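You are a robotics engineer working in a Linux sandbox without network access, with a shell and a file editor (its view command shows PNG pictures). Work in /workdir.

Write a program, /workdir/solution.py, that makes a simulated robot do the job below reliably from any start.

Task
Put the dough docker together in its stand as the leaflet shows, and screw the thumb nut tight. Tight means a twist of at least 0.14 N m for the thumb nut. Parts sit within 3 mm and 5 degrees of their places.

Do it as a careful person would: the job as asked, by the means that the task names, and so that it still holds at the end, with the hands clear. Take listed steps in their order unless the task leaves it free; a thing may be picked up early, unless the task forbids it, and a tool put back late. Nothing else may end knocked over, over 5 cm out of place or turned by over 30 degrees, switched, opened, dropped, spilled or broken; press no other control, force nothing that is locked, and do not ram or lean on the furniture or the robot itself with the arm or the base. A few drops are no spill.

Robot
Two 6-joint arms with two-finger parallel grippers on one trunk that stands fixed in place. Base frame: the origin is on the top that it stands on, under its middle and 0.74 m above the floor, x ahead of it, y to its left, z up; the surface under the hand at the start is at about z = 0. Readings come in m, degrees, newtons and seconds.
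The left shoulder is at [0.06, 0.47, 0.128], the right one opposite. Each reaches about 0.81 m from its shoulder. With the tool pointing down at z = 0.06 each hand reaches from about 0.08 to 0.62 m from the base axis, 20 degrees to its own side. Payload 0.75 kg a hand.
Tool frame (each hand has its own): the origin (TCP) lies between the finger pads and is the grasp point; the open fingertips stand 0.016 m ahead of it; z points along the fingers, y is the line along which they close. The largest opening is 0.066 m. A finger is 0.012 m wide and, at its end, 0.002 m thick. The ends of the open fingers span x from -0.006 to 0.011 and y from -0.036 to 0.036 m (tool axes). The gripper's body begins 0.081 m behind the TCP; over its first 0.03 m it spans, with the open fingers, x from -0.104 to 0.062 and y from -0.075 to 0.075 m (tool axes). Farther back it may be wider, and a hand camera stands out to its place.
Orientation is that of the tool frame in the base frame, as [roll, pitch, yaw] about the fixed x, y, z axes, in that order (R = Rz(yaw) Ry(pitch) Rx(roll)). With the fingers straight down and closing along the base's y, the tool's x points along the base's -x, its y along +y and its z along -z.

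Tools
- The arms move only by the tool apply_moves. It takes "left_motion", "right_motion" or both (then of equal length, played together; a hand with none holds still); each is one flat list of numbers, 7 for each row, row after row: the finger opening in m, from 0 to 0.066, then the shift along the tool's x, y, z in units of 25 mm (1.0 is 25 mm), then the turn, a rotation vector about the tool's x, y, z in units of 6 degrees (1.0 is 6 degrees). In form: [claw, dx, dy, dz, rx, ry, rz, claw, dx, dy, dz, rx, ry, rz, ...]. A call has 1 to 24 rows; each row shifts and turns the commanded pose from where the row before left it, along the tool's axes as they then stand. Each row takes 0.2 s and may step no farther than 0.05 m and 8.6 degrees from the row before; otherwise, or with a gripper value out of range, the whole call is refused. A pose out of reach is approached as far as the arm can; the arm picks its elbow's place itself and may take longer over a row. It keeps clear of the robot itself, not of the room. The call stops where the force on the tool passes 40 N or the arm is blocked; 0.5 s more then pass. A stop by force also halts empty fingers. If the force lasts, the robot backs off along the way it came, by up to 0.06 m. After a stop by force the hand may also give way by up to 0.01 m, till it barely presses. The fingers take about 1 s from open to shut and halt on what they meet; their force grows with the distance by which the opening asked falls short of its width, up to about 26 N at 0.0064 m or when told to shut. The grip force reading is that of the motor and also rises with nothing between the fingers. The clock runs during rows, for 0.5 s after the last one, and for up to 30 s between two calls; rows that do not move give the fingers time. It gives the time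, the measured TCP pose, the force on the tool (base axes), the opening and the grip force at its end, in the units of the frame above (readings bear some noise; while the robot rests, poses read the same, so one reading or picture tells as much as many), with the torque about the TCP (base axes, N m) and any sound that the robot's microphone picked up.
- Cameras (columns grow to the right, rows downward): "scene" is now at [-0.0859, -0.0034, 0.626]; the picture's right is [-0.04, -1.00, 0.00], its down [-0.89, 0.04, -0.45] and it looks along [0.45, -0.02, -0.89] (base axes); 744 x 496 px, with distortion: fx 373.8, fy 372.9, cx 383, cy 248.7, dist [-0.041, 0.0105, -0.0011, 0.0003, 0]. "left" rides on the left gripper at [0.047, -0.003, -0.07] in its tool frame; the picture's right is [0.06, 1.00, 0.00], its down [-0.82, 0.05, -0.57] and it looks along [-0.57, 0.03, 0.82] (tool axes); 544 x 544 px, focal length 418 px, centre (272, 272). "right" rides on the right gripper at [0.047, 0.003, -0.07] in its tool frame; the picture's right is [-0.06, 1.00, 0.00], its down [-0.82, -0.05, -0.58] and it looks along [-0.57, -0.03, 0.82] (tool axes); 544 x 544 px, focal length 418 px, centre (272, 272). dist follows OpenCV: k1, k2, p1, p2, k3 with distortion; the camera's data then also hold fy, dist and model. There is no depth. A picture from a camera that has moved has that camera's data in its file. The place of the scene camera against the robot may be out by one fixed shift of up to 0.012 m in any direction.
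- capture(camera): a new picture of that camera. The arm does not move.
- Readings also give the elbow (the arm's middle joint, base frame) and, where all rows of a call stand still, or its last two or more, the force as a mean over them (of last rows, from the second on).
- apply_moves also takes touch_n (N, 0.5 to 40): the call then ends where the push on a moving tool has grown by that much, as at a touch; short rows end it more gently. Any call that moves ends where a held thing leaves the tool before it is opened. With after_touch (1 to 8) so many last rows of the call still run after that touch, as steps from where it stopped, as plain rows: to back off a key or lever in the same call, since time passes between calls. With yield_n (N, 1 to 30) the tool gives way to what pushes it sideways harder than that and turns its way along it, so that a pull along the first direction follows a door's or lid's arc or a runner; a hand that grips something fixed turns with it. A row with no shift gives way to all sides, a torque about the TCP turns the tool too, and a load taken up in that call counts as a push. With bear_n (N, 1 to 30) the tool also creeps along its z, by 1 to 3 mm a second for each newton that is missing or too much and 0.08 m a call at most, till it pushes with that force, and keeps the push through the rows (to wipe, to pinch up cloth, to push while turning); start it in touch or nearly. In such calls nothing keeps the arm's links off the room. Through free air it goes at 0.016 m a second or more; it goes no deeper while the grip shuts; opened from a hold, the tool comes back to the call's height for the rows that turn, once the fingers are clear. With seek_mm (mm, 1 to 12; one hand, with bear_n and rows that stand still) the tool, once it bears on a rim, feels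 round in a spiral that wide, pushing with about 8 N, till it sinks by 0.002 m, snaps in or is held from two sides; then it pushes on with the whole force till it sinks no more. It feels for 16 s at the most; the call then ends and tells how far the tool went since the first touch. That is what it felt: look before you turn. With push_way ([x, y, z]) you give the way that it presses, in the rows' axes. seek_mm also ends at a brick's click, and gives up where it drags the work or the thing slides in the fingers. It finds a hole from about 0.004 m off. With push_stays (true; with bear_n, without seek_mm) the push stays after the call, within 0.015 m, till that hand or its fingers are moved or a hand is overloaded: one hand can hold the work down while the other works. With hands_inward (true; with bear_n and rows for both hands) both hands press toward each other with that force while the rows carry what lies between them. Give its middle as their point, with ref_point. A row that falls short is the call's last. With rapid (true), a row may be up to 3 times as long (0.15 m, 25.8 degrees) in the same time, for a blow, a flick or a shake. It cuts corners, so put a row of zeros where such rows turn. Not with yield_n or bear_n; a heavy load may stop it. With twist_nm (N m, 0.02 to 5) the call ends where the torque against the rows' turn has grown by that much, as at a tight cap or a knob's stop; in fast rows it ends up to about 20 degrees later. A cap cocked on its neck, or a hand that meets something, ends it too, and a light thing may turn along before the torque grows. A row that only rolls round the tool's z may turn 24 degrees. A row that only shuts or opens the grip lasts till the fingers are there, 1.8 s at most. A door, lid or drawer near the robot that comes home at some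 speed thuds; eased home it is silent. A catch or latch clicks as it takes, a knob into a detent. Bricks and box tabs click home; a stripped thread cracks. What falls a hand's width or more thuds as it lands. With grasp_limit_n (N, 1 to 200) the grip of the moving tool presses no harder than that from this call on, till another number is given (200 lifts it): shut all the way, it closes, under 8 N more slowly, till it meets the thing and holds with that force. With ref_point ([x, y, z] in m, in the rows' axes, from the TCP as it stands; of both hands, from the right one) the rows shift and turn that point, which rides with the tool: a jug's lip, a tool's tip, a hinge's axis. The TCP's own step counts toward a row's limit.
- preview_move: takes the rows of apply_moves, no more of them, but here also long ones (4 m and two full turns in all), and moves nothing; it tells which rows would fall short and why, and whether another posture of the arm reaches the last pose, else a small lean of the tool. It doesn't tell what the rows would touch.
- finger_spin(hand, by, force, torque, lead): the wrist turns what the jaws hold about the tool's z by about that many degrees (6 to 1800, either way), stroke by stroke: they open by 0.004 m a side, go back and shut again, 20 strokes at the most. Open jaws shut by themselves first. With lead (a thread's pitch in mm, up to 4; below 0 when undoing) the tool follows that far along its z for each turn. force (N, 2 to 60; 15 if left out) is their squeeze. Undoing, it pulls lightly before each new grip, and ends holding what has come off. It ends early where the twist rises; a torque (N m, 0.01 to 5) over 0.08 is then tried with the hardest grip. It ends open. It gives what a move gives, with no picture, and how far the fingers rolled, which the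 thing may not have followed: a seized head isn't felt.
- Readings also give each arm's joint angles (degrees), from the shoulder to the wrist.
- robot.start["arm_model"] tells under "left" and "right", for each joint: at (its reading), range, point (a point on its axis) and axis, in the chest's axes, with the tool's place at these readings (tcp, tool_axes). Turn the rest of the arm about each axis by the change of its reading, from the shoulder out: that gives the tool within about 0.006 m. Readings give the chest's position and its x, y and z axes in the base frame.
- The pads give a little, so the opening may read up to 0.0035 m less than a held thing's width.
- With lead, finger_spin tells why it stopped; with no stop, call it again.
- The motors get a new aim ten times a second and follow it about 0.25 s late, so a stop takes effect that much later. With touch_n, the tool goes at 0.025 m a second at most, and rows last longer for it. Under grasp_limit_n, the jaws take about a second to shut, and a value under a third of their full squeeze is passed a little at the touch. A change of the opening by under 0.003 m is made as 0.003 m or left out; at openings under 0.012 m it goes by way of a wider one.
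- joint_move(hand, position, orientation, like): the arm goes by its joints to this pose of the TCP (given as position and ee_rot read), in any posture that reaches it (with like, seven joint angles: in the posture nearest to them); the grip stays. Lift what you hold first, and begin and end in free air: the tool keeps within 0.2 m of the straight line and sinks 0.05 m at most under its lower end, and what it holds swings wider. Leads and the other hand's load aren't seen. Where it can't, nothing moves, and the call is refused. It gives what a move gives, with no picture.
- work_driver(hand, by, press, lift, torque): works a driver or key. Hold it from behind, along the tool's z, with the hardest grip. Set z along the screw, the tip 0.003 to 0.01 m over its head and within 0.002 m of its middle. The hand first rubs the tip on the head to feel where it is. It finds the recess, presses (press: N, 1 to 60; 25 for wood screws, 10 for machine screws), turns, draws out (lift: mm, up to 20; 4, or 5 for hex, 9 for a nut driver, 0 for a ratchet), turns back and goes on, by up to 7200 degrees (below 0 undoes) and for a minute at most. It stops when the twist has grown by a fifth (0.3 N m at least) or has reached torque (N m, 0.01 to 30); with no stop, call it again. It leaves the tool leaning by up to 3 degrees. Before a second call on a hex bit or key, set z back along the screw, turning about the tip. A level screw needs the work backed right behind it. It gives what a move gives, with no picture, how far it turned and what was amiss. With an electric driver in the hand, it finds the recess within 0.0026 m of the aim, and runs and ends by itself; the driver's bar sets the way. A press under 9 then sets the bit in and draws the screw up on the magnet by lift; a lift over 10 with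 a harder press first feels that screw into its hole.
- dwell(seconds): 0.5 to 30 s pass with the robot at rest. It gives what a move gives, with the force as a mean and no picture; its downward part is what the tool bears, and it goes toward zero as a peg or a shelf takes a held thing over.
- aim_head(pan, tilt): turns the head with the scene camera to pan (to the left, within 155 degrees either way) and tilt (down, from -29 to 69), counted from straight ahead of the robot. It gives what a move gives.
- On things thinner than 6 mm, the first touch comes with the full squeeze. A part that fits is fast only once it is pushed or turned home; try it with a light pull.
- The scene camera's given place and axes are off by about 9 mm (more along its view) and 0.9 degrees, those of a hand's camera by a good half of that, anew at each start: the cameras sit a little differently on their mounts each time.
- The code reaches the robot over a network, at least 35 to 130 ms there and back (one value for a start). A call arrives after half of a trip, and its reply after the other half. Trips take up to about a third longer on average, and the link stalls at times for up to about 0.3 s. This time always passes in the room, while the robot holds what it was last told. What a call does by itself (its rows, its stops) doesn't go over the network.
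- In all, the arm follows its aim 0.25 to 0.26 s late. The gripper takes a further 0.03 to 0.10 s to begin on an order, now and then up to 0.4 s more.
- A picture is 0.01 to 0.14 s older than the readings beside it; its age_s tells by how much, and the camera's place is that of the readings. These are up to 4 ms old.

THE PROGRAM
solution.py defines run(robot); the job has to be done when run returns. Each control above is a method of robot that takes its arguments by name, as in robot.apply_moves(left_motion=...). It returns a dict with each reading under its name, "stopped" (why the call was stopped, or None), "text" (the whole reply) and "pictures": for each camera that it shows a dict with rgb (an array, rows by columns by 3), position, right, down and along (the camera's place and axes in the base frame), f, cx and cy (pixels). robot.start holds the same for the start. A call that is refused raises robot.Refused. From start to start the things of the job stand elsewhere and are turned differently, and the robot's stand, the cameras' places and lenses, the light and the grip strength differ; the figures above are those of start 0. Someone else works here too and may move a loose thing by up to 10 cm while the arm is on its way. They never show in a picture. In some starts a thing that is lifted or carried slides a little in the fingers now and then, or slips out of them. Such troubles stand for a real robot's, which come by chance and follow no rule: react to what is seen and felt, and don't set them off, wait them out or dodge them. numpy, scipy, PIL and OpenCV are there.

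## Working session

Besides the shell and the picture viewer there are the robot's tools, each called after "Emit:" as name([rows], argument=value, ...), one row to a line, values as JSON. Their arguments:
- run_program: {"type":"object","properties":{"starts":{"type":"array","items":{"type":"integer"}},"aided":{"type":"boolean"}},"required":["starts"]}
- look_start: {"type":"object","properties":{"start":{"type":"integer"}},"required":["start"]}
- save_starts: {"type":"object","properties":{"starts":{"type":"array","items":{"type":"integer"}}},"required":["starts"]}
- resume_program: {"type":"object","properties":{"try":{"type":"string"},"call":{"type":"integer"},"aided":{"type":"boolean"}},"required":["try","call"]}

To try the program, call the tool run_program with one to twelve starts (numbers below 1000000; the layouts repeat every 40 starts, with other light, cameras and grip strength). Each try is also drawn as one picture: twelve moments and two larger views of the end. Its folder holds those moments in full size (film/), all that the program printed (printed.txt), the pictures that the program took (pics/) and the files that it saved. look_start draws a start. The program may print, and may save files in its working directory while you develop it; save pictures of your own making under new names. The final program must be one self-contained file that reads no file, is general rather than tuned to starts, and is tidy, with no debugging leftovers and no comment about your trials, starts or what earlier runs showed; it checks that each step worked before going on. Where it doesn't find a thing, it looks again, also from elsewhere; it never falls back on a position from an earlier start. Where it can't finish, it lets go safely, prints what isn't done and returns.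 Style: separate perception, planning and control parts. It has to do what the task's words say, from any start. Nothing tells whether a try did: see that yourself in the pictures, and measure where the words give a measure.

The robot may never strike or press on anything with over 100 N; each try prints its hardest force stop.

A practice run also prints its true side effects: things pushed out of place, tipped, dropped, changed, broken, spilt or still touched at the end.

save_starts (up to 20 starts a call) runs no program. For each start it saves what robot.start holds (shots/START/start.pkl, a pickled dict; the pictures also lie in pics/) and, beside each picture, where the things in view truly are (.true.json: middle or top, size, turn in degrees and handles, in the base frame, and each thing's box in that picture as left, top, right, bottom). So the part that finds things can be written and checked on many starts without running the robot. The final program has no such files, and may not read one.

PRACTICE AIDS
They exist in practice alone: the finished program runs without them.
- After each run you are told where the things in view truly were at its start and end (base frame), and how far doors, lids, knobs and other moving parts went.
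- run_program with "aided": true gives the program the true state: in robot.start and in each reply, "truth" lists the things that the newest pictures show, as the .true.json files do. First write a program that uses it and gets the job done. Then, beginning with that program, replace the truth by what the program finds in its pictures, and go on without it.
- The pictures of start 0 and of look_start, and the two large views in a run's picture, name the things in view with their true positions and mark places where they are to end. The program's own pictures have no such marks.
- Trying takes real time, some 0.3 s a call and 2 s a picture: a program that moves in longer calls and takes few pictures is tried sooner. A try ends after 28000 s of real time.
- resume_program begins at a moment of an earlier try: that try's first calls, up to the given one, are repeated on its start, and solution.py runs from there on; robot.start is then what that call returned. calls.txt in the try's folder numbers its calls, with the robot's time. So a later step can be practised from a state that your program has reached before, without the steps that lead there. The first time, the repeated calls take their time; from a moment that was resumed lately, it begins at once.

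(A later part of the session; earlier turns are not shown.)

```bash
mkdir -p /workdir/dev && cd /workdir && cat > dev/base.py <<'EOF'
import numpy as np, pickle, time
from scipy.spatial.transform import Rotation as Rot
np.set_printoptions(precision=4, suppress=True, linewidth=160)

def pose(r, h):
    return np.array(r[h+'_position'], float), Rot.from_euler('xyz', r[h+'_ee_rot'], degrees=True).as_matrix()

def down(yaw=0., pitch=0., roll=0.):
    """tool down; yaw=0: camera on the robot side, tool x = -base x"""
    return Rot.from_euler('z', yaw, degrees=True).as_matrix() @ np.diag([-1., 1., -1.]) @ Rot.from_euler('yx', [pitch, roll], degrees=True).as_matrix()

def rows_to(p0, R0, p1, R1, claw, step=0.03, astep=7.):
    rv = Rot.from_matrix(R0.T @ R1).as_rotvec()
    n = int(max(1, np.ceil(np.linalg.norm(p1-p0)/step), np.ceil(np.degrees(np.linalg.norm(rv))/astep)))
    rows = []; R = R0
    for i in range(n):
        d = R.T @ (p1-p0)/n
        rows.append([claw, *(d/0.025), *(np.degrees(rv)/n/6)])
        R = R @ Rot.from_rotvec(rv/n).as_matrix()
    return rows

class Rb:
    def __init__(s, robot):
        s.robot = robot; s.r = robot.start
        s.cmd = {h: pose(s.r, h) for h in ('left', 'right')}
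        s.claw = {h: 0.066 for h in ('left', 'right')}
        s.log = []
    def go(s, h, p=None, R=None, claw=None, step=0.03, astep=7., hold=0, **kw):
        p0, R0 = s.cmd[h]
        p = p0 if p is None else np.array(p, float); R = R0 if R is None else R
        if claw is not None: s.claw[h] = claw
        rows = rows_to(p0, R0, p, R, s.claw[h], step, astep) + [[s.claw[h], 0,0,0,0,0,0]]*hold
        for i in range(0, len(rows), 24):
            t = time.time()
            s.r = s.robot.apply_moves(**{h+'_motion': [float(x) for r in rows[i:i+24] for x in r]}, **kw)
        s.cmd[h] = (p, R)
        q, Q = pose(s.r, h)
        print(h, 't=%.1f' % s.r['time_s'], 'cmd', p, 'err mm', (q-p)*1000, 'deg', np.degrees(Rot.from_matrix(Q@R.T).as_rotvec()), 'F', s.r[h+'_contact_force'], 'gap', s.r[h+'_finger_gap'], s.r['stopped'], list(s.r.get('pictures', {})))
        return s.r
    def cap(s, c):
        r = s.robot.capture(camera=c)
        s.log.append((c, r))
        return r
    def save(s, name='log.pkl'):
        pickle.dump(s.log, open(name, 'wb'))
EOF
cat dev/base.py > solution.py && cat >> solution.py <<'EOF'

def run(robot):
    import os
    print([x for x in dir(robot) if not x.startswith('_')], os.getcwd())
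    print(robot.start.keys())
    print(robot.start.get('truth'))
    b = Rb(robot)
    t=time.time()
    r = b.go('left', [0.2, 0.25, 0.28], down(0))
    print(r['text'], r.keys(), time.time()-t)
    r = b.go('right', [0.2, -0.25, 0.28], down(0))
    t=time.time(); r = b.cap('scene'); print(r['text'], r.keys(), time.time()-t)
    r = b.go('left', [0.2, 0.2, 0.2], down(-60))
    r = b.go('left', [0.167, 0.06, 0.2], down(-90))
    b.cap('left')
    r = b.go('left', [0.167, 0.06, 0.18], down(-90))
    b.cap('left'); b.cap('scene')
    r = b.go('left', [0.162, 0.287, 0.18], down(-90))
    r = b.go('left', [0.162, 0.287, 0.08], down(-90))
    b.cap('left')
    r = b.go('right', [0.073, -0.22, 0.15], down(90))
    b.cap('right')
    r = b.go('right', [0.073, -0.22, 0.06], down(90))
    b.cap('right'); r=b.cap('scene')
    print(r.get('truth'))
    b.save()
EOF
```

```text
(no output)
```

Emit:
run_program(starts=[0], aided=true)

```text
start 0: the program ran to its end; ended at 16 s after 17 calls; force stops 0; side effects: none; picture: runs/003_start0/film.png
truly, at the start (base frame, m): end bush middle [0.09, -0.158, 0.009], turned 36.0 degrees; pin wheel middle [-0.022, 0.212, 0.013], turned 72.0 degrees; spacer ring middle [0.133, -0.214, 0.013], turned -12.0 degrees; pin wheel middle [-0.008, 0.302, 0.014], turned 21.0 degrees; spacer ring middle [0.054, -0.313, 0.013], turned -81.0 degrees; pin wheel middle [0.069, 0.164, 0.014], turned 89.0 degrees; spacer ring middle [0.199, -0.312, 0.013], turned 81.0 degrees; pin wheel middle [0.162, 0.287, 0.014], turned -90.0 degrees; spacer ring middle [-0.021, -0.308, 0.01], turned -62.0 degrees; pin wheel middle [0.203, 0.159, 0.014], turned -170.0 degrees; end bush middle [0.073, -0.22, 0.013], turned 73.0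 degrees; thumb nut middle [0.008, -0.171, 0.017], turned -114.0 degrees; dough docker leaflet middle [0.389, 0.037, 0.133], turned -87.0 degrees; docker handle middle [0.167, -0.024, 0.084], turned -90.0 degrees; docker stand middle [0.167, -0.01, 0.045], turned -90.0 degrees; blue wheel board middle [0.117, 0.24, 0.004], turned -90.0 degrees
truly, at the end (base frame, m): end bush middle [0.09, -0.158, 0.009], turned 36.0 degrees; pin wheel middle [-0.022, 0.212, 0.013], turned 72.0 degrees; spacer ring middle [0.133, -0.214, 0.013], turned -12.0 degrees; pin wheel middle [-0.008, 0.302, 0.014], turned 21.0 degrees; spacer ring middle [0.054, -0.313, 0.013], turned -81.0 degrees; pin wheel middle [0.069, 0.164, 0.014], turned 89.0 degrees; spacer ring middle [0.199, -0.312, 0.013], turned 81.0 degrees; pin wheel middle [0.162, 0.287, 0.014], turned -90.0 degrees; spacer ring middle [-0.021, -0.308, 0.01], turned -62.0 degrees; pin wheel middle [0.203, 0.159, 0.014], turned -170.0 degrees; end bush middle [0.073, -0.22, 0.013], turned 73.0 degrees; thumb nut middle [0.008, -0.171, 0.017], turned -114.0 degrees; blue wheel board middle [0.117, 0.24, 0.004], turned -90.0 degrees; yellow parts board middle [0.12, -0.243, 0.004], turned -91.0 degrees; docker handle middle [0.167, -0.024, 0.084], turned -90.0 degrees; docker stand middle [0.167, -0.01, 0.045], turned -90.0 degrees
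0.5  44.2] deg [ -0.1124  -0.3894 -32.1999] F [1.5, 7.4, 3.4] gap 0.0659 None []
right t=15.8 cmd [ 0.073 -0.22   0.06 ] err mm [45.2 -8.8 89.8] deg [  1.3915  -0.2923 -31.8972] F [1.0, 0.6, 4.1] gap 0.0659 None []
[{'name': 'end bush', 'centre': [0.09, -0.158, 0.009], 'size': [0.032, 0.03, 0.009], 'yaw': 36.0, 'tilt': 20, 'foot_top_z': [-0.002, 0.021]}, {'name': 'pin wheel', 'centre': [-0.022, 0.212, 0.013], 'size': [0.052, 0.052, 0.012], 'yaw': 72.0, 'tilt': 27, 'foot_top_z': [-0.008, 0.033]}, {'name': 'spacer ring', 'centre': [0.133, -0.214, 0.013], 'size': [0.021, 0.02, 0.01], 'yaw': -12.0, 'tilt': 0, 'foot_top_z': [0.008, 0.018]}, {'name': 'pin wheel', 'centre': [-0.008, 0.302, 0.014], 'size': [0.052, 0.052, 0.012], 'yaw': 21.0, 'tilt': 0, 'foot_top_z': [0.008, 0.02]}, {'name': 'spacer ring', 'centre': [0.054, -0.313, 0.013], 'size': [0.021, 0.02, 0.01], 'yaw': -81.0, 'tilt': 0, 'foot_top_z': [0.008, 0.018]}, {'name': 'pin wheel', 'centre': [0.069, 0.164, 0.014], 'size': [0.052, 0.052, 0.012], 'yaw': 89.0, 'tilt': 0, 'foot_top_z': [0.008, 0.02]}, {'name': 'spacer ring', 'centre': [0.199, -0.312, 0.013], 'size': [0.021, 0.02, 0.01], 'yaw': 81.0, 'tilt': 0, 'foot_top_z': [0.008, 0.018]}, {'name': 'pin wheel', 'centre': [0.162, 0.287, 0.014], 'size': [0.052, 0.052, 0.012], 'yaw': -90.0, 'tilt': 0, 'foot_top_z': [0.008, 0.02]}, {'name': 'spacer ring', 'centre': [-0.021, -0.308, 0.01], 'size': [0.021, 0.02, 0.01], 'yaw': -62.0, 'tilt': 45, 'foot_top_z': [-0.003, 0.024]}, {'name': 'pin wheel', 'centre': [0.203, 0.159, 0.014], 'size': [0.052, 0.052, 0.012], 'yaw': -170.0, 'tilt': 0, 'foot_top_z': [0.008, 0.02]}, {'name': 'end bush', 'centre': [0.073, -0.22, 0.013], 'size': [0.032, 0.03, 0.009], 'yaw': 73.0, 'tilt': 0, 'foot_top_z': [0.008, 0.017]}, {'name': 'thumb nut', 'centre':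 [0.008, -0.171, 0.017], 'size': [0.026, 0.026, 0.017], 'yaw': -114.0, 'tilt': 0, 'foot_top_z': [0.008, 0.025]}, {'name': 'blue wheel board', 'centre': [0.117, 0.24, 0.004], 'size': [0.19, 0.27, 0.008], 'yaw': -90.0, 'tilt': 0, 'foot_top_z': [0.0, 0.008]}, {'name': 'yellow parts board', 'centre': [0.12, -0.243, 0.004], 'size': [0.15, 0.27, 0.008], 'yaw': -91.0, 'tilt': 0, 'foot_top_z': [0.0, 0.008]}, {'name': 'docker handle', 'centre': [0.167, -0.024, 0.084], 'size': [0.193, 0.024, 0.143], 'yaw': -90.0, 'tilt': 0, 'foot_top_z': [0.012, 0.155]}, {'name': 'docker stand', 'centre': [0.167, -0.01, 0.045], 'size': [0.22, 0.09, 0.089], 'yaw': -90.0, 'tilt': 0, 'foot_top_z': [0.0, 0.089]}]
```

```bash
cd /workdir/runs/003_start0 && ls -R . && cut -c1-600 printed.txt | grep -v "^\[{" && cut -c1-200 calls.txt
```

```text
.:
calls.txt
film
film.png
log.pkl
pics
printed.txt
solution.py

./film:
00_0s.png
01_0s.png
02_3s.png
03_3s.png
04_8s.png
05_8s.png
06_15s.png
07_15s.png
08_16s.png
09_16s.png
10_16s.png
11_16s.png

./pics:
000_left.json
000_left.png
000_right.json
000_right.png
000_scene.json
000_scene.png
003_scene.json
003_scene.png
006_left.json
006_left.png
008_left.json
008_left.png
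009_scene.json
009_scene.png
012_left.json
012_left.png
015_right.json
015_right.png
017_right.json
017_right.png
018_scene.json
018_scene.png
['Refused', 'start'] /workdir/runs/003_start0
dict_keys(['stopped', 'text', 'time_s', 'left_position', 'left_ee_rot', 'left_contact_force', 'left_ft_torque', 'left_finger_gap', 'left_finger_force', 'left_joint angles', 'left_elbow', 'right_position', 'right_ee_rot', 'right_contact_force', 'right_ft_torque', 'right_finger_gap', 'right_finger_force', 'right_joint angles', 'right_elbow', 'chest position', 'chest axes', 'head pan, tilt', 'truth', 'pictures', 'arm_model'])
left t=1.6 cmd [0.2  0.25 0.28] err mm [ 1.2 -1.  -0.8] deg [ 0.3     0.2    -0.0005] F [3.3, -6.4, 5.0] gap 0.0659 None []
time_s: 1.6
left_position: [0.2012, 0.249, 0.2792]
left_ee_rot: [179.7, -0.2, -180.0]
left_contact_force: [3.3, -6.4, 5.0]
left_ft_torque: [0.18, 0.04, 0.04]
left_finger_gap: 0.0659
left_finger_force: 0.1
left_joint angles: [57.4, -17.3, 0.0, 98.3, 0.1, 99.4, 57.4]
left_elbow: [0.043, 0.4969, 0.432]
right_position: [0.3288, -0.1306, 0.2821]
right_ee_rot: [-179.6, -0.4, -179.9]
right_contact_force: [-0.5, -1.2, -1.2]
right_ft_torque: [0.0, 0.11, 0.02]
right_finger_gap: 0.0659
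right_finger_force: 0.1
right_joint angles: [51.6, 17.7, 0.0, 55.7, 0.1, 107.2, 51.5]
right_elbow: [0.1519, -0.354, 0.3959]
left joints allow a turn about the tool's z of: [230.0, -110.0]
chest position: [0.0002, 0.0001, 0.1279]
chest axes: [[1.0, 0.0, 0.0], [0.0, 1.0, 0.0], [0.0, 0.0, 1.0]]
head pan, tilt: [-2.6, 63.1] dict_keys(['stopped', 'text', 'time_s', 'left_position', 'left_ee_rot', 'left_contact_force', 'left_ft_torque', 'left_finger_gap', 'left_finger_force', 'left_joint angles', 'left_elbow', 'right_position', 'right_ee_rot', 'right_contact_force', 'right_ft_torque', 'right_finger_gap', 'right_finger_force', 'right_joint angles', 'right_elbow', "left joints allow a turn about the tool's z of", 'chest position', 'chest axes', 'head pan, tilt', 'truth', 'pictures']) 1.4004602432250977
right t=3.4 cmd [ 0.2  -0.25  0.28] err mm [ 2.6  1.3 -1.9] deg [-0.1001  0.0999  0.1001] F [4.7, 4.2, 5.5] gap 0.0659 None []
taken dict_keys(['stopped', 'text', 'taken', 'truth', 'pictures']) 1.8749217987060547
left t=5.8 cmd [0.2 0.2 0.2] err mm [ 0.6 -0.4  6.8] deg [-0.9493 -0.5558  0.7   ] F [-0.1, -0.3, 3.7] gap 0.0659 None []
left t=7.4 cmd [0.167 0.06  0.2  ] err mm [1.5 4.2 1. ] deg [-0.0983 -0.4004  0.5003] F [-2.4, 9.0, -4.7] gap 0.0659 None []
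left t=8.3 cmd [0.167 0.06  0.18 ] err mm [1.9 0.3 6.7] deg [-0.5989 -0.601   0.2031] F [0.6, -0.4, 3.6] gap 0.0659 None []
left t=10.7 cmd [0.162 0.287 0.18 ] err mm [-0.3 -3.   0.1] deg [-0.1    -0.2     0.0002] F [3.0, -6.4, 1.8] gap 0.0659 None []
left t=12.1 cmd [0.162 0.287 0.08 ] err mm [ 2.  -2.1  5.1] deg [-0.9    -0.6     0.0047] F [-0.2, -1.8, 4.0] gap 0.0659 None []
right t=14.5 cmd [ 0.073 -0.22   0.15 ] err mm [ 45.3 -10.5  44.2] deg [ -0.1124  -0.3894 -32.1999] F [1.5, 7.4, 3.4] gap 0.0659 None []
right t=15.8 cmd [ 0.073 -0.22   0.06 ] err mm [45.2 -8.8 89.8] deg [  1.3915  -0.2923 -31.8972] F [1.0, 0.6, 4.1] gap 0.0659 None []
1 1.6 s apply_moves
2 3.4 s apply_moves
3 3.4 s capture
4 5.8 s apply_moves
5 7.4 s apply_moves
6 7.5 s capture
7 8.3 s apply_moves
8 8.4 s capture
9 8.5 s capture
10 10.7 s apply_moves
11 12.1 s apply_moves
12 12.1 s capture
13 14.5 s apply_moves
14 14.8 s capture
15 15.8 s apply_moves
16 15.9 s capture
17 16.0 s capture
```

View /workdir/runs/003_start0/film.png

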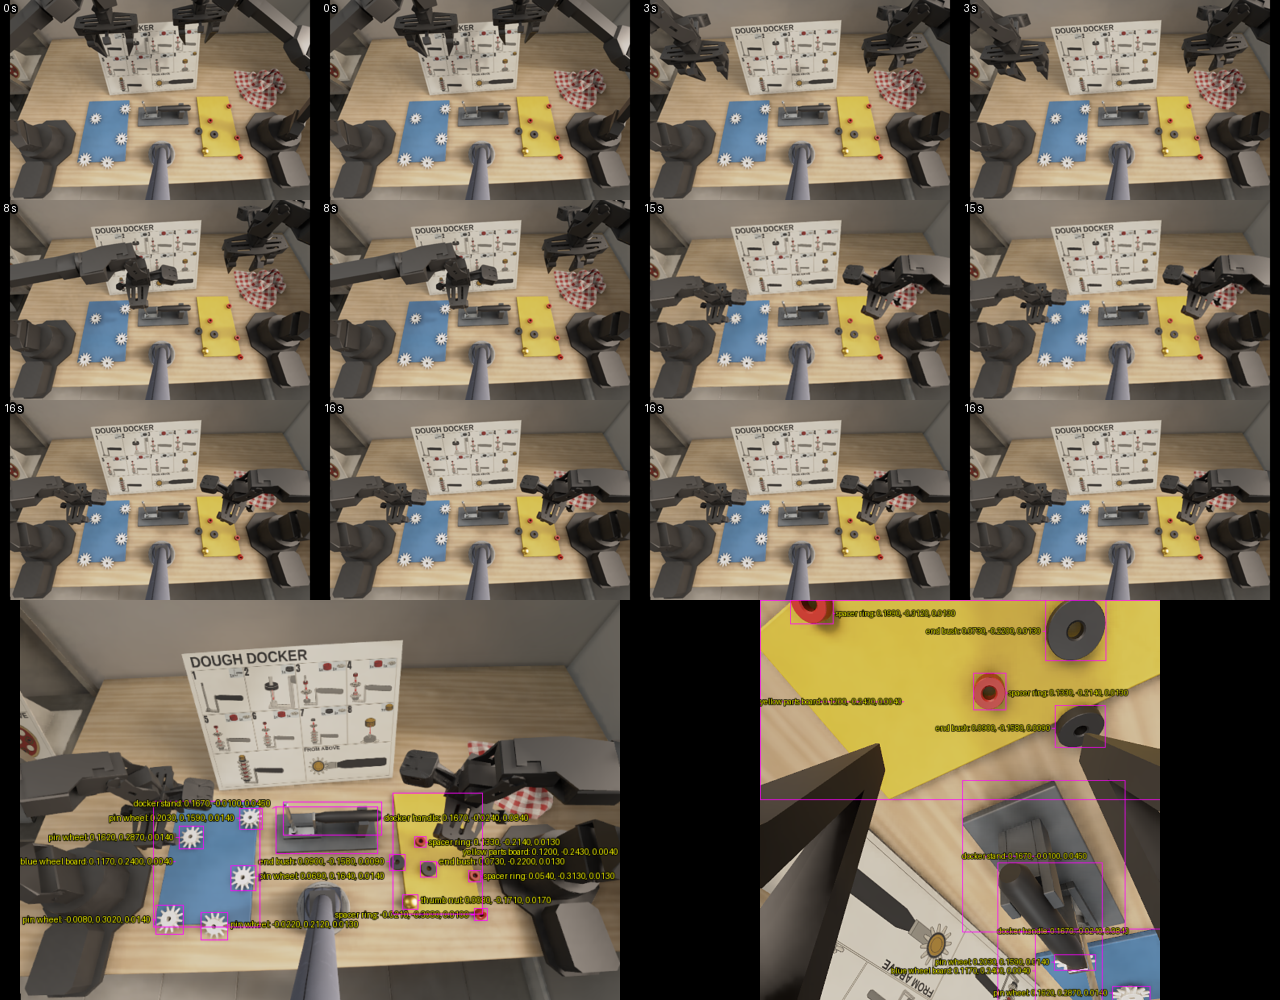

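```bash
cd /workdir && cat > dev/mont.py <<'EOF'
import sys,cv2,numpy as np
def mont(files,out,cols=3,scale=1.0,label=True):
    ims=[]
    for f in files:
        im=cv2.imread(f) if isinstance(f,str) else f
        if label and isinstance(f,str): cv2.putText(im,f.split('/')[-1][:-4],(5,20),0,0.6,(0,255,0),2)
        ims.append(im)
    H=max(i.shape[0] for i in ims);W=max(i.shape[1] for i in ims)
    rows=(len(ims)+cols-1)//cols
    M=np.zeros((H*rows,W*cols,3),np.uint8)
    for k,i in enumerate(ims): M[k//cols*H:k//cols*H+i.shape[0],k%cols*W:k%cols*W+i.shape[1]]=i
    if scale!=1: M=cv2.resize(M,None,fx=scale,fy=scale,interpolation=cv2.INTER_AREA if scale<1 else cv2.INTER_CUBIC)
    cv2.imwrite(out,M)
if __name__=='__main__':
    mont(sys.argv[3:],'/workdir/view/a.png',int(sys.argv[1]),float(sys.argv[2]))
EOF
cd runs/003_start0/pics && python3 /workdir/dev/mont.py 3 1 006_left.png 008_left.png 012_left.png; cat 008_left.json
```

```text
{"position": [0.1649, 0.1084, 0.2558], "right": [0.9979, 0.0644, 0.0086], "down": [0.0473, -0.8105, 0.5838], "along": [0.0445, -0.5821, -0.8118], "f": 418.1, "cx": 272.0, "cy": 272.0, "age_s": 0.03}
```

View /workdir/view/a.png

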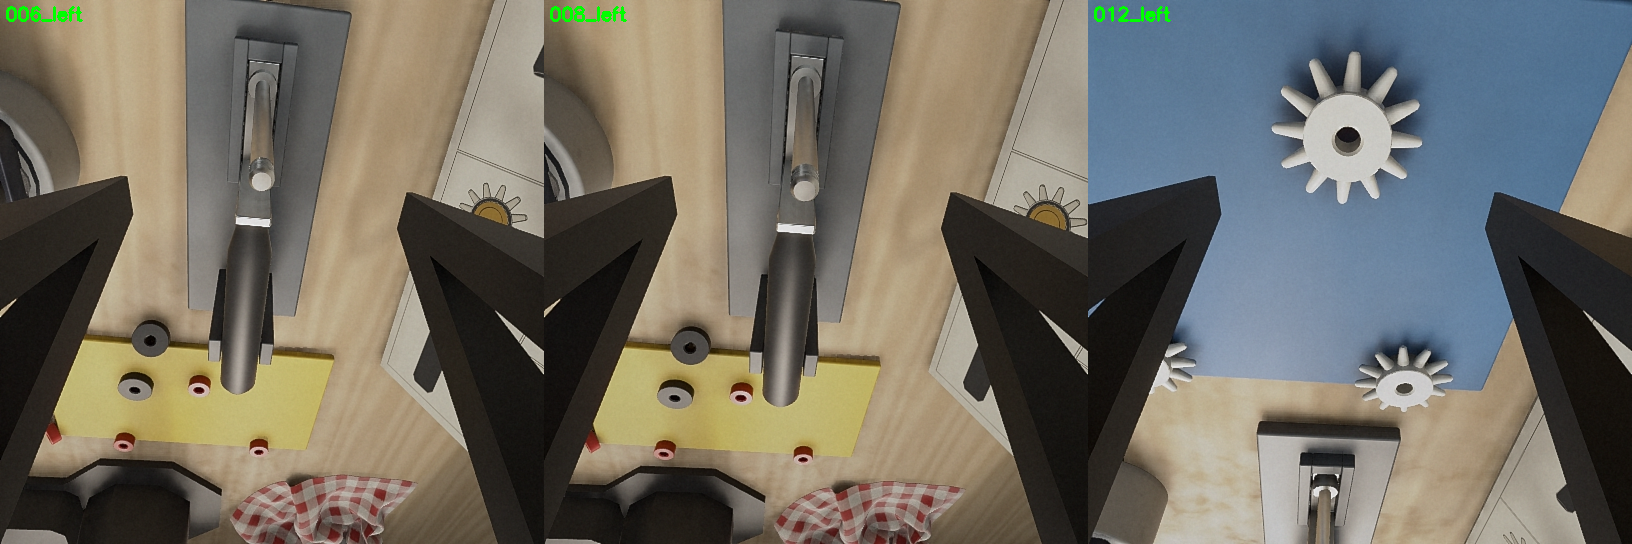

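```bash
cd /workdir && cat dev/base.py > solution.py && cat >> solution.py <<'EOF'

def prev(b, h, p, R):
    p0, R0 = b.cmd[h]
    p = np.array(p, float)
    mid = np.array([p[0], p[1], max(p[2], 0.15)])
    rows = rows_to(p0, R0, mid, R, 0.066, 5, 45) + rows_to(mid, R, p, R, 0.066, 5, 400)
    try:
        r = b.robot.preview_move(**{h+'_motion': [float(x) for r in rows for x in r]})
    except Exception as e:
        return {'text': 'EXC '+str(e)}
    return r

def run(robot):
    b = Rb(robot)
    r = b.go('left', [0.2, 0.25, 0.25], down(0))
    r = b.go('right', [0.2, -0.25, 0.25], down(0))
    t = time.time()
    r = prev(b, 'right', [0.073, -0.22, 0.03], down(90)); print(r, time.time()-t)
    r = prev(b, 'right', [0.073, -0.22, 0.03], down(0)); print(r)
    for p in ([0.073, -0.22, 0.02], [-0.035, -0.15, 0.02], [-0.035, -0.11, 0.02], [-0.035, -0.33, 0.02], [0.05, -0.37, 0.02], [0.15,-0.37,0.02], [0.3,-0.11,0.02]):
        for yaw in (-135, -90, -45, 0, 45, 90, 135, 179):
            r = prev(b, 'right', p, down(yaw))
            print(p, yaw, r['text'].replace('\n', ' | ')[:330])
EOF
```

```text
(no output)
```

Emit:
run_program(starts=[0])

```text
start 0: the program ran to its end; ended at 9 s after 60 calls; force stops 0; side effects: none; picture: runs/004_start0/film.png
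truly, at the start (base frame, m): end bush middle [0.09, -0.158, 0.009], turned 36.0 degrees; pin wheel middle [-0.022, 0.212, 0.013], turned 72.0 degrees; spacer ring middle [0.133, -0.214, 0.013], turned -12.0 degrees; pin wheel middle [-0.008, 0.302, 0.014], turned 21.0 degrees; spacer ring middle [0.054, -0.313, 0.013], turned -81.0 degrees; pin wheel middle [0.069, 0.164, 0.014], turned 89.0 degrees; spacer ring middle [0.199, -0.312, 0.013], turned 81.0 degrees; pin wheel middle [0.162, 0.287, 0.014], turned -90.0 degrees; spacer ring middle [-0.021, -0.308, 0.01], turned -62.0 degrees; pin wheel middle [0.203, 0.159, 0.014], turned -170.0 degrees; end bush middle [0.073, -0.22, 0.013], turned 73.0 degrees; thumb nut middle [0.008, -0.171, 0.017], turned -114.0 degrees; dough docker leaflet middle [0.389, 0.037, 0.133], turned -87.0 degrees; docker handle middle [0.167, -0.024, 0.084], turned -90.0 degrees; docker stand middle [0.167, -0.01, 0.045], turned -90.0 degrees; blue wheel board middle [0.117, 0.24, 0.004], turned -90.0 degrees
truly, at the end (base frame, m): end bush middle [0.09, -0.158, 0.009], turned 36.0 degrees; pin wheel middle [-0.022, 0.212, 0.013], turned 72.0 degrees; spacer ring middle [0.133, -0.214, 0.013], turned -12.0 degrees; pin wheel middle [-0.008, 0.302, 0.014], turned 21.0 degrees; spacer ring middle [0.054, -0.313, 0.013], turned -81.0 degrees; pin wheel middle [0.069, 0.164, 0.014], turned 89.0 degrees; spacer ring middle [0.199, -0.312, 0.013], turned 81.0 degrees; pin wheel middle [0.162, 0.287, 0.014], turned -90.0 degrees; spacer ring middle [-0.021, -0.308, 0.01], turned -62.0 degrees; pin wheel middle [0.203, 0.159, 0.014], turned -170.0 degrees; end bush middle [0.073, -0.22, 0.013], turned 73.0 degrees; thumb nut middle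 [0.008, -0.171, 0.017], turned -114.0 degrees; yellow parts board middle [0.12, -0.243, 0.004], turned -91.0 degrees; blue wheel board middle [0.117, 0.24, 0.004], turned -90.0 degrees; docker handle middle [0.167, -0.024, 0.084], turned -90.0 degrees; dough docker leaflet middle [0.389, 0.037, 0.133], turned -87.0 degrees
no clear posture reaches the last pose from here)
[0.05, -0.37, 0.02] 179 right hand would fall short: row 3, 4, 5 (row 3: the arm would meet the robot's body; short by 0.011 m and 9.0 degrees; no clear posture reaches the last pose from here)
[0.15, -0.37, 0.02] -135 right hand would fall short: row 3, 4 (row 3: joint 6 at its end (1 is at the shoulder); short by 0.009 m and 8.0 degrees; no clear posture reaches the last pose from here; it does with the tool turned by [-15.0, 0.0, 0.0] degrees about the base axes)
[0.15, -0.37, 0.02] -90 right hand would fall short: row 3 (row 3: the arm would meet the robot's body; short by 0.067 m and 0.0 degrees; no clear posture reaches the last pose from here; it does with the tool turned by [-30.0, 0.0, 0.0] degrees about the base axes)
[0.15, -0.37, 0.02] -45 right hand would fall short: row 3 (row 3: the arm would meet the robot's body; short by 0.081 m and 0.0 degrees; no clear posture reaches the last pose from here)
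[0.15, -0.37, 0.02] 0 right hand would fall short: row 2 (row 2: the arm would meet the robot's body; short by 0.083 m and 0.0 degrees; no clear posture reaches the last pose from here)
[0.15, -0.37, 0.02] 45 right hand would fall short: row 3 (row 3: the arm would meet the robot's body; short by 0.019 m and 0.0 degrees; no clear posture reaches the last pose from here; it does with the tool turned by [-15.0, 0.0, 0.0] degrees about the base axes)
[0.15, -0.37, 0.02] 90 right hand would fall short: row 3 (row 3: the arm would meet the robot's body; short by 0.079 m and 0.0 degrees; no clear posture reaches the last pose from here)
[0.15, -0.37, 0.02] 135 right hand would fall short: row 4 (row 4: the arm would meet the robot's body; short by 0.081 m and 0.0 degrees; no clear posture reaches the last pose from here)
[0.15, -0.37, 0.02] 179 right hand would fall short: row 5 (row 5: the arm would meet the robot's body; short by 0.078 m and 0.0 degrees; no clear posture reaches the last pose from here)
[0.3, -0.11, 0.02] -135 right hand would fall short: row 3, 4 (row 3: joint 6 at its end (1 is at the shoulder); short by 0.023 m and 16.0 degrees; another posture of the arm reaches the last pose)
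[0.3, -0.11, 0.02] -90 every row is in reach
[0.3, -0.11, 0.02] -45 every row is in reach
[0.3, -0.11, 0.02] 0 every row is in reach
[0.3, -0.11, 0.02] 45 every row is in reach
[0.3, -0.11, 0.02] 90 every row is in reach
[0.3, -0.11, 0.02] 135 every row is in reach
[0.3, -0.11, 0.02] 179 every row is in reach
```

```bash
cd /workdir/runs/ && ls && cut -c1-700 $(ls -d * | tail -1)/printed.txt | head -22
```

```text
003_start0
004_start0
left t=1.8 cmd [0.2  0.25 0.25] err mm [ 1.3 -0.9  0.4] deg [0.1997 0.3002 0.0995] F [3.4, -6.5, 4.3] gap 0.0659 None []
right t=3.5 cmd [ 0.2  -0.25  0.25] err mm [ 2.2  0.6 -1.6] deg [-0.3002  0.1997  0.1005] F [4.5, 5.6, 4.6] gap 0.0659 None []
{'stopped': None, 'text': "right hand would fall short: row 2, 3 (row 2: the arm would meet the robot's body; short by 0.058 m and 32.0 degrees; no clear posture reaches the last pose from here; it does with the tool turned by [0.0, 15.0, 0.0] degrees about the base axes)", 'right hand would fall short': "row 2, 3 (row 2: the arm would meet the robot's body; short by 0.058 m and 32.0 degrees; no clear posture reaches the last pose from here; it does with the tool turned by [0.0, 15.0, 0.0] degrees about the base axes)", 'pictures': {}} 0.4939885139465332
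{'stopped': None, 'text': "right hand would fall short: row 1, 2 (row 1: the arm would meet the robot's body; short by 0.06 m and 0.0 degrees; no clear posture reaches the last pose from here; it does with the tool turned by [0.0, 15.0, 0.0] degrees about the base axes)", 'right hand would fall short': "row 1, 2 (row 1: the arm would meet the robot's body; short by 0.06 m and 0.0 degrees; no clear posture reaches the last pose from here; it does with the tool turned by [0.0, 15.0, 0.0] degrees about the base axes)", 'pictures': {}}
[0.073, -0.22, 0.02] -135 right hand would fall short: row 2, 3, 4 (row 2: the arm would meet the robot's body; short by 0.003 m and 3.0 degrees; no clear posture reaches the last pose from here; it does with the tool turned by [0.0, 15.0, 0.0] degrees about the base axes)
[0.073, -0.22, 0.02] -90 right hand would fall short: row 2, 3 (row 2: the arm would meet the robot's body; short by 0.058 m and 32.0 degrees; no clear posture reaches the last pose from here; it does with the tool turned by [0.0, 15.0, 0.0] degrees about the base axes)
[0.073, -0.22, 0.02] -45 right hand would fall short: row 2, 3 (row 2: the arm would meet the robot's body; short by 0.058 m and 16.0 degrees; no clear posture reaches the last pose from here; it does with the tool turned by [0.0, 15.0, 0.0] degrees about the base axes)
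[0.073, -0.22, 0.02] 0 right hand would fall short: row 1, 2 (row 1: the arm would meet the robot's body; short by 0.06 m and 0.0 degrees; no clear posture reaches the last pose from here; it does with the tool turned by [0.0, 15.0, 0.0] degrees about the base axes)
[0.073, -0.22, 0.02] 45 right hand would fall short: row 2, 3 (row 2: the arm would meet the robot's body; short by 0.058 m and 16.0 degrees; no clear posture reaches the last pose from here; it does with the tool turned by [0.0, 15.0, 0.0] degrees about the base axes)
[0.073, -0.22, 0.02] 90 right hand would fall short: row 2, 3 (row 2: the arm would meet the robot's body; short by 0.058 m and 32.0 degrees; no clear posture reaches the last pose from here; it does with the tool turned by [0.0, 15.0, 0.0] degrees about the base axes)
[0.073, -0.22, 0.02] 135 right hand would fall short: row 2, 3, 4 (row 2: the arm would meet the robot's body; short by 0.003 m and 3.0 degrees; no clear posture reaches the last pose from here; it does with the tool turned by [0.0, 15.0, 0.0] degrees about the base axes)
[0.073, -0.22, 0.02] 179 right hand would fall short: row 3, 4, 5 (row 3: the arm would meet the robot's body; short by 0.018 m and 20.0 degrees; no clear posture reaches the last pose from here; it does with the tool turned by [0.0, 15.0, 0.0] degrees about the base axes)
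[-0.035, -0.15, 0.02] -135 right hand would fall short: row 2, 3, 4 (row 2: the arm would meet the robot's body; short by 0.092 m and 46.0 degrees; no clear posture reaches the last pose from here)
[-0.035, -0.15, 0.02] -90 right hand would fall short: row 1, 2, 3 (row 1: the arm would meet the robot's body; short by 0.045 m and 16.0 degrees; no clear posture reaches the last pose from here)
[-0.035, -0.15, 0.02] -45 right hand would fall short: row 1, 2, 3 (row 1: the arm would meet the robot's body; short by 0.047 m and 8.0 degrees; no clear posture reaches the last pose from here)
[-0.035, -0.15, 0.02] 0 right hand would fall short: row 1, 2 (row 1: the arm would meet the robot's body; short by 0.184 m and 0.0 degrees; no clear posture reaches the last pose from here)
[-0.035, -0.15, 0.02] 45 right hand would fall short: row 1, 2, 3 (row 1: the arm would meet the robot's body; short by 0.047 m and 7.0 degrees; no clear posture reaches the last pose from here)
[-0.035, -0.15, 0.02] 90 right hand would fall short: row 1, 2, 3 (row 1: the arm would meet the robot's body; short by 0.045 m and 15.0 degrees; no clear posture reaches the last pose from here)
[-0.035, -0.15, 0.02] 135 right hand would fall short: row 2, 3, 4 (row 2: the arm would meet the robot's body; short by 0.092 m and 46.0 degrees; no clear posture reaches the last pose from here)
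[-0.035, -0.15, 0.02] 179 right hand would fall short: row 2, 3, 4, 5 (row 2: the arm would meet the robot's body; short by 0.046 m and 29.0 degrees; no clear posture reaches the last pose from here)
[-0.035, -0.11, 0.02] -135 right hand would fall short: row 1, 2, 3, 4 (row 1: the arm would meet the robot's body; short by 0.003 m and 1.0 degrees; no clear posture reaches the last pose from here)
[-0.035, -0.11, 0.02] -90 right hand would fall short: row 1, 2, 3 (row 1: the arm would meet the robot's body; short by 0.051 m and 16.0 degrees; no clear posture reaches the last pose from here)
```

```bash
cd /workdir && cat dev/base.py > solution.py && cat >> solution.py <<'EOF'
import re
def scan(b, h, pts, R):
    p0, R0 = b.cmd[h]
    rows = []
    for p in pts:
        p = np.array(p, float)
        rows += rows_to(p0, R0, p, R, 0.066, 5, 400); p0, R0 = p, R
    r = b.robot.preview_move(**{h+'_motion': [float(x) for r in rows for x in r]})
    m = re.search(r'short: row ([\d, ]+)', r['text'])
    bad = [int(x)-1 for x in m.group(1).split(',')] if m else []
    why = re.search(r'\(row \d+: ([^;]*);', r['text'])
    return ''.join('#' if i in bad else '.' for i in range(len(pts))), why.group(1) if why else ''

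def run(robot):
    b = Rb(robot)
    r = b.go('left', [0.2, 0.3, 0.25], down(0))
    r = b.go('right', [0.25, -0.25, 0.2], down(45))
    xs = 0.28-0.015*np.arange(23)
    out = open('map.txt', 'w')
    for yaw, z in ((90,0.02), (0,0.02), (90,0.06), (90,0.1), (90,0.15), (90,0.25)):
        print('yaw', yaw, 'z', z, 'x from 0.28 by -0.015', file=out)
        for y in np.arange(-0.05, -0.401, -0.035):
            s, why = scan(b, 'right', [[x, y, z] for x in xs], down(yaw))
            print('%6.3f' % y, s, why[:30], file=out)
    out.close()
EOF
```

```text
(no output)
```

Emit:
run_program(starts=[0])

```text
start 0: the program ran to its end; ended at 10 s after 68 calls; force stops 0; side effects: none; picture: runs/005_start0/film.png
truly, at the start (base frame, m): end bush middle [0.09, -0.158, 0.009], turned 36.0 degrees; pin wheel middle [-0.022, 0.212, 0.013], turned 72.0 degrees; spacer ring middle [0.133, -0.214, 0.013], turned -12.0 degrees; pin wheel middle [-0.008, 0.302, 0.014], turned 21.0 degrees; spacer ring middle [0.054, -0.313, 0.013], turned -81.0 degrees; pin wheel middle [0.069, 0.164, 0.014], turned 89.0 degrees; spacer ring middle [0.199, -0.312, 0.013], turned 81.0 degrees; pin wheel middle [0.162, 0.287, 0.014], turned -90.0 degrees; spacer ring middle [-0.021, -0.308, 0.01], turned -62.0 degrees; pin wheel middle [0.203, 0.159, 0.014], turned -170.0 degrees; end bush middle [0.073, -0.22, 0.013], turned 73.0 degrees; thumb nut middle [0.008, -0.171, 0.017], turned -114.0 degrees; dough docker leaflet middle [0.389, 0.037, 0.133], turned -87.0 degrees; docker handle middle [0.167, -0.024, 0.084], turned -90.0 degrees; docker stand middle [0.167, -0.01, 0.045], turned -90.0 degrees; blue wheel board middle [0.117, 0.24, 0.004], turned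 -90.0 degrees
truly, at the end (base frame, m): end bush middle [0.09, -0.158, 0.009], turned 36.0 degrees; pin wheel middle [-0.022, 0.212, 0.013], turned 72.0 degrees; spacer ring middle [0.133, -0.214, 0.013], turned -12.0 degrees; pin wheel middle [-0.008, 0.302, 0.014], turned 21.0 degrees; spacer ring middle [0.054, -0.313, 0.013], turned -81.0 degrees; pin wheel middle [0.069, 0.164, 0.014], turned 89.0 degrees; spacer ring middle [0.199, -0.312, 0.013], turned 81.0 degrees; pin wheel middle [0.162, 0.287, 0.014], turned -90.0 degrees; spacer ring middle [-0.021, -0.308, 0.01], turned -62.0 degrees; pin wheel middle [0.203, 0.159, 0.014], turned -170.0 degrees; end bush middle [0.073, -0.22, 0.013], turned 73.0 degrees; thumb nut middle [0.008, -0.171, 0.017], turned -114.0 degrees; yellow parts board middle [0.12, -0.243, 0.004], turned -91.0 degrees; blue wheel board middle [0.117, 0.24, 0.004], turned -90.0 degrees; docker handle middle [0.167, -0.024, 0.084], turned -90.0 degrees; docker stand middle [0.167, -0.01, 0.045], turned -90.0 degrees
left t=2.0 cmd [0.2  0.3  0.25] err mm [ 0.3 -1.6  0.3] deg [ 0.2003  0.1997 -0.2003] F [3.5, -5.5, 4.5] gap 0.0659 None []
right t=4.0 cmd [ 0.25 -0.25  0.2 ] err mm [ 0.9  2.4 -1.6] deg [-0.2114  0.2129 -0.4   ] F [5.1, 6.4, 3.3] gap 0.0659 None []
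```

```bash
cd /workdir/runs/ && cat $(ls -d * | tail -1)/map.txt
```

```text
yaw 90 z 0.02 x from 0.28 by -0.015
-0.050 .........############## the arm would meet the robot's
-0.085 .........############## the arm would meet the robot's
-0.120 ..........############# the arm would meet the robot's
-0.155 ..........############# the arm would meet the robot's
-0.190 ...........############ the arm would meet the robot's
-0.225 ...........############ the arm would meet the robot's
-0.260 ............########### the arm would meet the robot's
-0.295 .............########## the arm would meet the robot's
-0.330 .............########## the arm would meet the robot's
-0.365 ......################# the arm would meet the robot's
-0.400 ....################### the arm would meet the robot's
yaw 0 z 0.02 x from 0.28 by -0.015
-0.050 .........############## the arm would meet the robot's
-0.085 .........############## the arm would meet the robot's
-0.120 ..........############# the arm would meet the robot's
-0.155 ..........############# the arm would meet the robot's
-0.190 ...........############ the arm would meet the robot's
-0.225 ...........############ the arm would meet the robot's
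-0.260 ............########### the arm would meet the robot's
-0.295 .............########## the arm would meet the robot's
-0.330 ........############### the arm would meet the robot's
-0.365 .......################ the arm would meet the robot's
-0.400 ......################# the arm would meet the robot's
yaw 90 z 0.06 x from 0.28 by -0.015
-0.050 .........############## the arm would meet the robot's
-0.085 .........############## the arm would meet the robot's
-0.120 ..........############# the arm would meet the robot's
-0.155 ..........############# the arm would meet the robot's
-0.190 ...........############ the arm would meet the robot's
-0.225 ...........############ the arm would meet the robot's
-0.260 ............########### the arm would meet the robot's
-0.295 .............########## the arm would meet the robot's
-0.330 .............########## the arm would meet the robot's
-0.365 .......################ the arm would meet the robot's
-0.400 .....################## the arm would meet the robot's
yaw 90 z 0.1 x from 0.28 by -0.015
-0.050 .........############## the arm would meet the robot's
-0.085 .........############## the arm would meet the robot's
-0.120 ..........############# the arm would meet the robot's
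-0.155 ..........############# the arm would meet the robot's
-0.190 ...........############ the arm would meet the robot's
-0.225 ...........############ the arm would meet the robot's
-0.260 ............########### the arm would meet the robot's
-0.295 ............########### the arm would meet the robot's
-0.330 .............########## the arm would meet the robot's
-0.365 ...........############ the arm would meet the robot's
-0.400 .......#..############# the arm would meet the robot's
yaw 90 z 0.15 x from 0.28 by -0.015
-0.050 .........############## the arm would meet the robot's
-0.085 .........############## the arm would meet the robot's
-0.120 ..........############# the arm would meet the robot's
-0.155 ..........############# the arm would meet the robot's
-0.190 ...........############ the arm would meet the robot's
-0.225 ...........############ the arm would meet the robot's
-0.260 ............########### the arm would meet the robot's
-0.295 ............########### the arm would meet the robot's
-0.330 .............########## the arm would meet the robot's
-0.365 ..............######### the arm would meet the robot's
-0.400 ..............######### the arm would meet the robot's
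yaw 90 z 0.25 x from 0.28 by -0.015
-0.050 .........############## the arm would meet the robot's
-0.085 .........############## the arm would meet the robot's
-0.120 ..........############# the arm would meet the robot's
-0.155 ..........############# the arm would meet the robot's
-0.190 ...........############ the arm would meet the robot's
-0.225 ...........############ the arm would meet the robot's
-0.260 ............########### the arm would meet the robot's
-0.295 ............########### the arm would meet the robot's
-0.330 .............########## the arm would meet the robot's
-0.365 ..............######### the arm would meet the robot's
-0.400 ..............######### the arm would meet the robot's
```

```bash
cd /workdir && cat > dev/scan.py <<'EOF'
import re
def scan(b, h, pts, R):
    p0, R0 = b.cmd[h]
    rows = []
    for p in pts:
        p = np.array(p, float)
        rows += rows_to(p0, R0, p, R, 0.066, 5, 400); p0, R0 = p, R
    r = b.robot.preview_move(**{h+'_motion': [float(x) for r in rows for x in r]})
    m = re.search(r'short: row ([\d, ]+)', r['text'])
    bad = [int(x)-1 for x in m.group(1).split(',')] if m else []
    why = re.search(r'\(row \d+: (.*)', r['text'])
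    return ''.join('#' if i in bad else '.' for i in range(len(pts))), why.group(1) if why else ''
EOF
cat dev/base.py dev/scan.py > solution.py && cat >> solution.py <<'EOF'

def run(robot):
    b = Rb(robot)
    r = b.go('left', [0.25, 0.25, 0.2], down(-45))
    r = b.go('right', [0.25, -0.25, 0.2], down(45))
    xs = 0.28-0.015*np.arange(23)
    out = open('map.txt', 'w')
    for yaw, z in ((-90,0.02), (-90,0.15)):
        print('yaw', yaw, 'z', z, 'x from 0.28 by -0.015', file=out)
        for y in np.arange(0.05, 0.401, 0.07):
            s, why = scan(b, 'left', [[x, y, z] for x in xs], down(yaw))
            print('%6.3f' % y, s, why[:130], file=out)
    for h, sg in (('left', 1), ('right', -1)):
      for p in ([0.075, 0.027, 0.06], [0.07,0.2,0.1], [0.03,0.2,0.1], [-0.03,0.2,0.1], [-0.1,0.25,0.1], [-0.15,0.35,0.1]):
        p = [p[0], p[1]*sg, p[2]]
        print(h, p, scan(b, h, [p], down(-90*sg)), file=out)
    for h, sg in (('left', 1), ('right', -1)):
      for p in ([0.07,0.2,0.15], [-0.03,0.2,0.15]):
        try:
            r = robot.joint_move(hand=h, position=[p[0], p[1]*sg, p[2]], orientation=[180, 0, 180-90*sg])
            print(r['text'], file=out)
        except robot.Refused as e:
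            print('refused', h, p, e, file=out)
    r = b.go('right', [0.07, -0.22, 0.15], down(90))
    print(r['text'], file=out)
    b.cap('scene')
    out.close()
EOF
```

```text
(no output)
```

Emit:
run_program(starts=[0])

```text
start 0: the program ran to its end; ended at 9 s after 32 calls; force stops 0; side effects: none; picture: runs/006_start0/film.png
truly, at the start (base frame, m): end bush middle [0.09, -0.158, 0.009], turned 36.0 degrees; pin wheel middle [-0.022, 0.212, 0.013], turned 72.0 degrees; spacer ring middle [0.133, -0.214, 0.013], turned -12.0 degrees; pin wheel middle [-0.008, 0.302, 0.014], turned 21.0 degrees; spacer ring middle [0.054, -0.313, 0.013], turned -81.0 degrees; pin wheel middle [0.069, 0.164, 0.014], turned 89.0 degrees; spacer ring middle [0.199, -0.312, 0.013], turned 81.0 degrees; pin wheel middle [0.162, 0.287, 0.014], turned -90.0 degrees; spacer ring middle [-0.021, -0.308, 0.01], turned -62.0 degrees; pin wheel middle [0.203, 0.159, 0.014], turned -170.0 degrees; end bush middle [0.073, -0.22, 0.013], turned 73.0 degrees; thumb nut middle [0.008, -0.171, 0.017], turned -114.0 degrees; dough docker leaflet middle [0.389, 0.037, 0.133], turned -87.0 degrees; docker handle middle [0.167, -0.024, 0.084], turned -90.0 degrees; docker stand middle [0.167, -0.01, 0.045], turned -90.0 degrees; blue wheel board middle [0.117, 0.24, 0.004], turned -90.0 degrees
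truly, at the end (base frame, m): end bush middle [0.09, -0.158, 0.009], turned 36.0 degrees; pin wheel middle [-0.022, 0.212, 0.013], turned 72.0 degrees; spacer ring middle [0.133, -0.214, 0.013], turned -12.0 degrees; pin wheel middle [-0.008, 0.302, 0.014], turned 21.0 degrees; spacer ring middle [0.054, -0.313, 0.013], turned -81.0 degrees; pin wheel middle [0.069, 0.164, 0.014], turned 89.0 degrees; pin wheel middle [0.162, 0.287, 0.014], turned -90.0 degrees; spacer ring middle [-0.021, -0.308, 0.01], turned -62.0 degrees; pin wheel middle [0.203, 0.159, 0.014], turned -170.0 degrees; end bush middle [0.073, -0.22, 0.013], turned 73.0 degrees; thumb nut middle [0.008, -0.171, 0.017], turned -114.0 degrees; yellow parts board middle [0.12, -0.243, 0.004], turned -91.0 degrees; docker handle middle [0.167, -0.024, 0.084], turned -90.0 degrees; blue wheel board middle [0.117, 0.24, 0.004], turned -90.0 degrees; docker stand middle [0.167, -0.01, 0.045], turned -90.0 degrees; dough docker leaflet middle [0.389, 0.037, 0.133], turned -87.0 degrees
left t=2.0 cmd [0.25 0.25 0.2 ] err mm [-0.3 -1.6 -1.6] deg [0.3518 0.4962 0.4005] F [5.0, -6.7, 2.8] gap 0.0659 None []
right t=4.0 cmd [ 0.25 -0.25  0.2 ] err mm [ 0.5  2.8 -1. ] deg [-0.2821  0.2836 -0.3   ] F [5.4, 5.1, 3.6] gap 0.0659 None []
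right t=8.4 cmd [ 0.07 -0.22  0.15] err mm [50.  -7.7 12.1] deg [ -0.3434  -0.3648 -12.7989] F [1.7, 7.7, 2.0] gap 0.0659 None []
```

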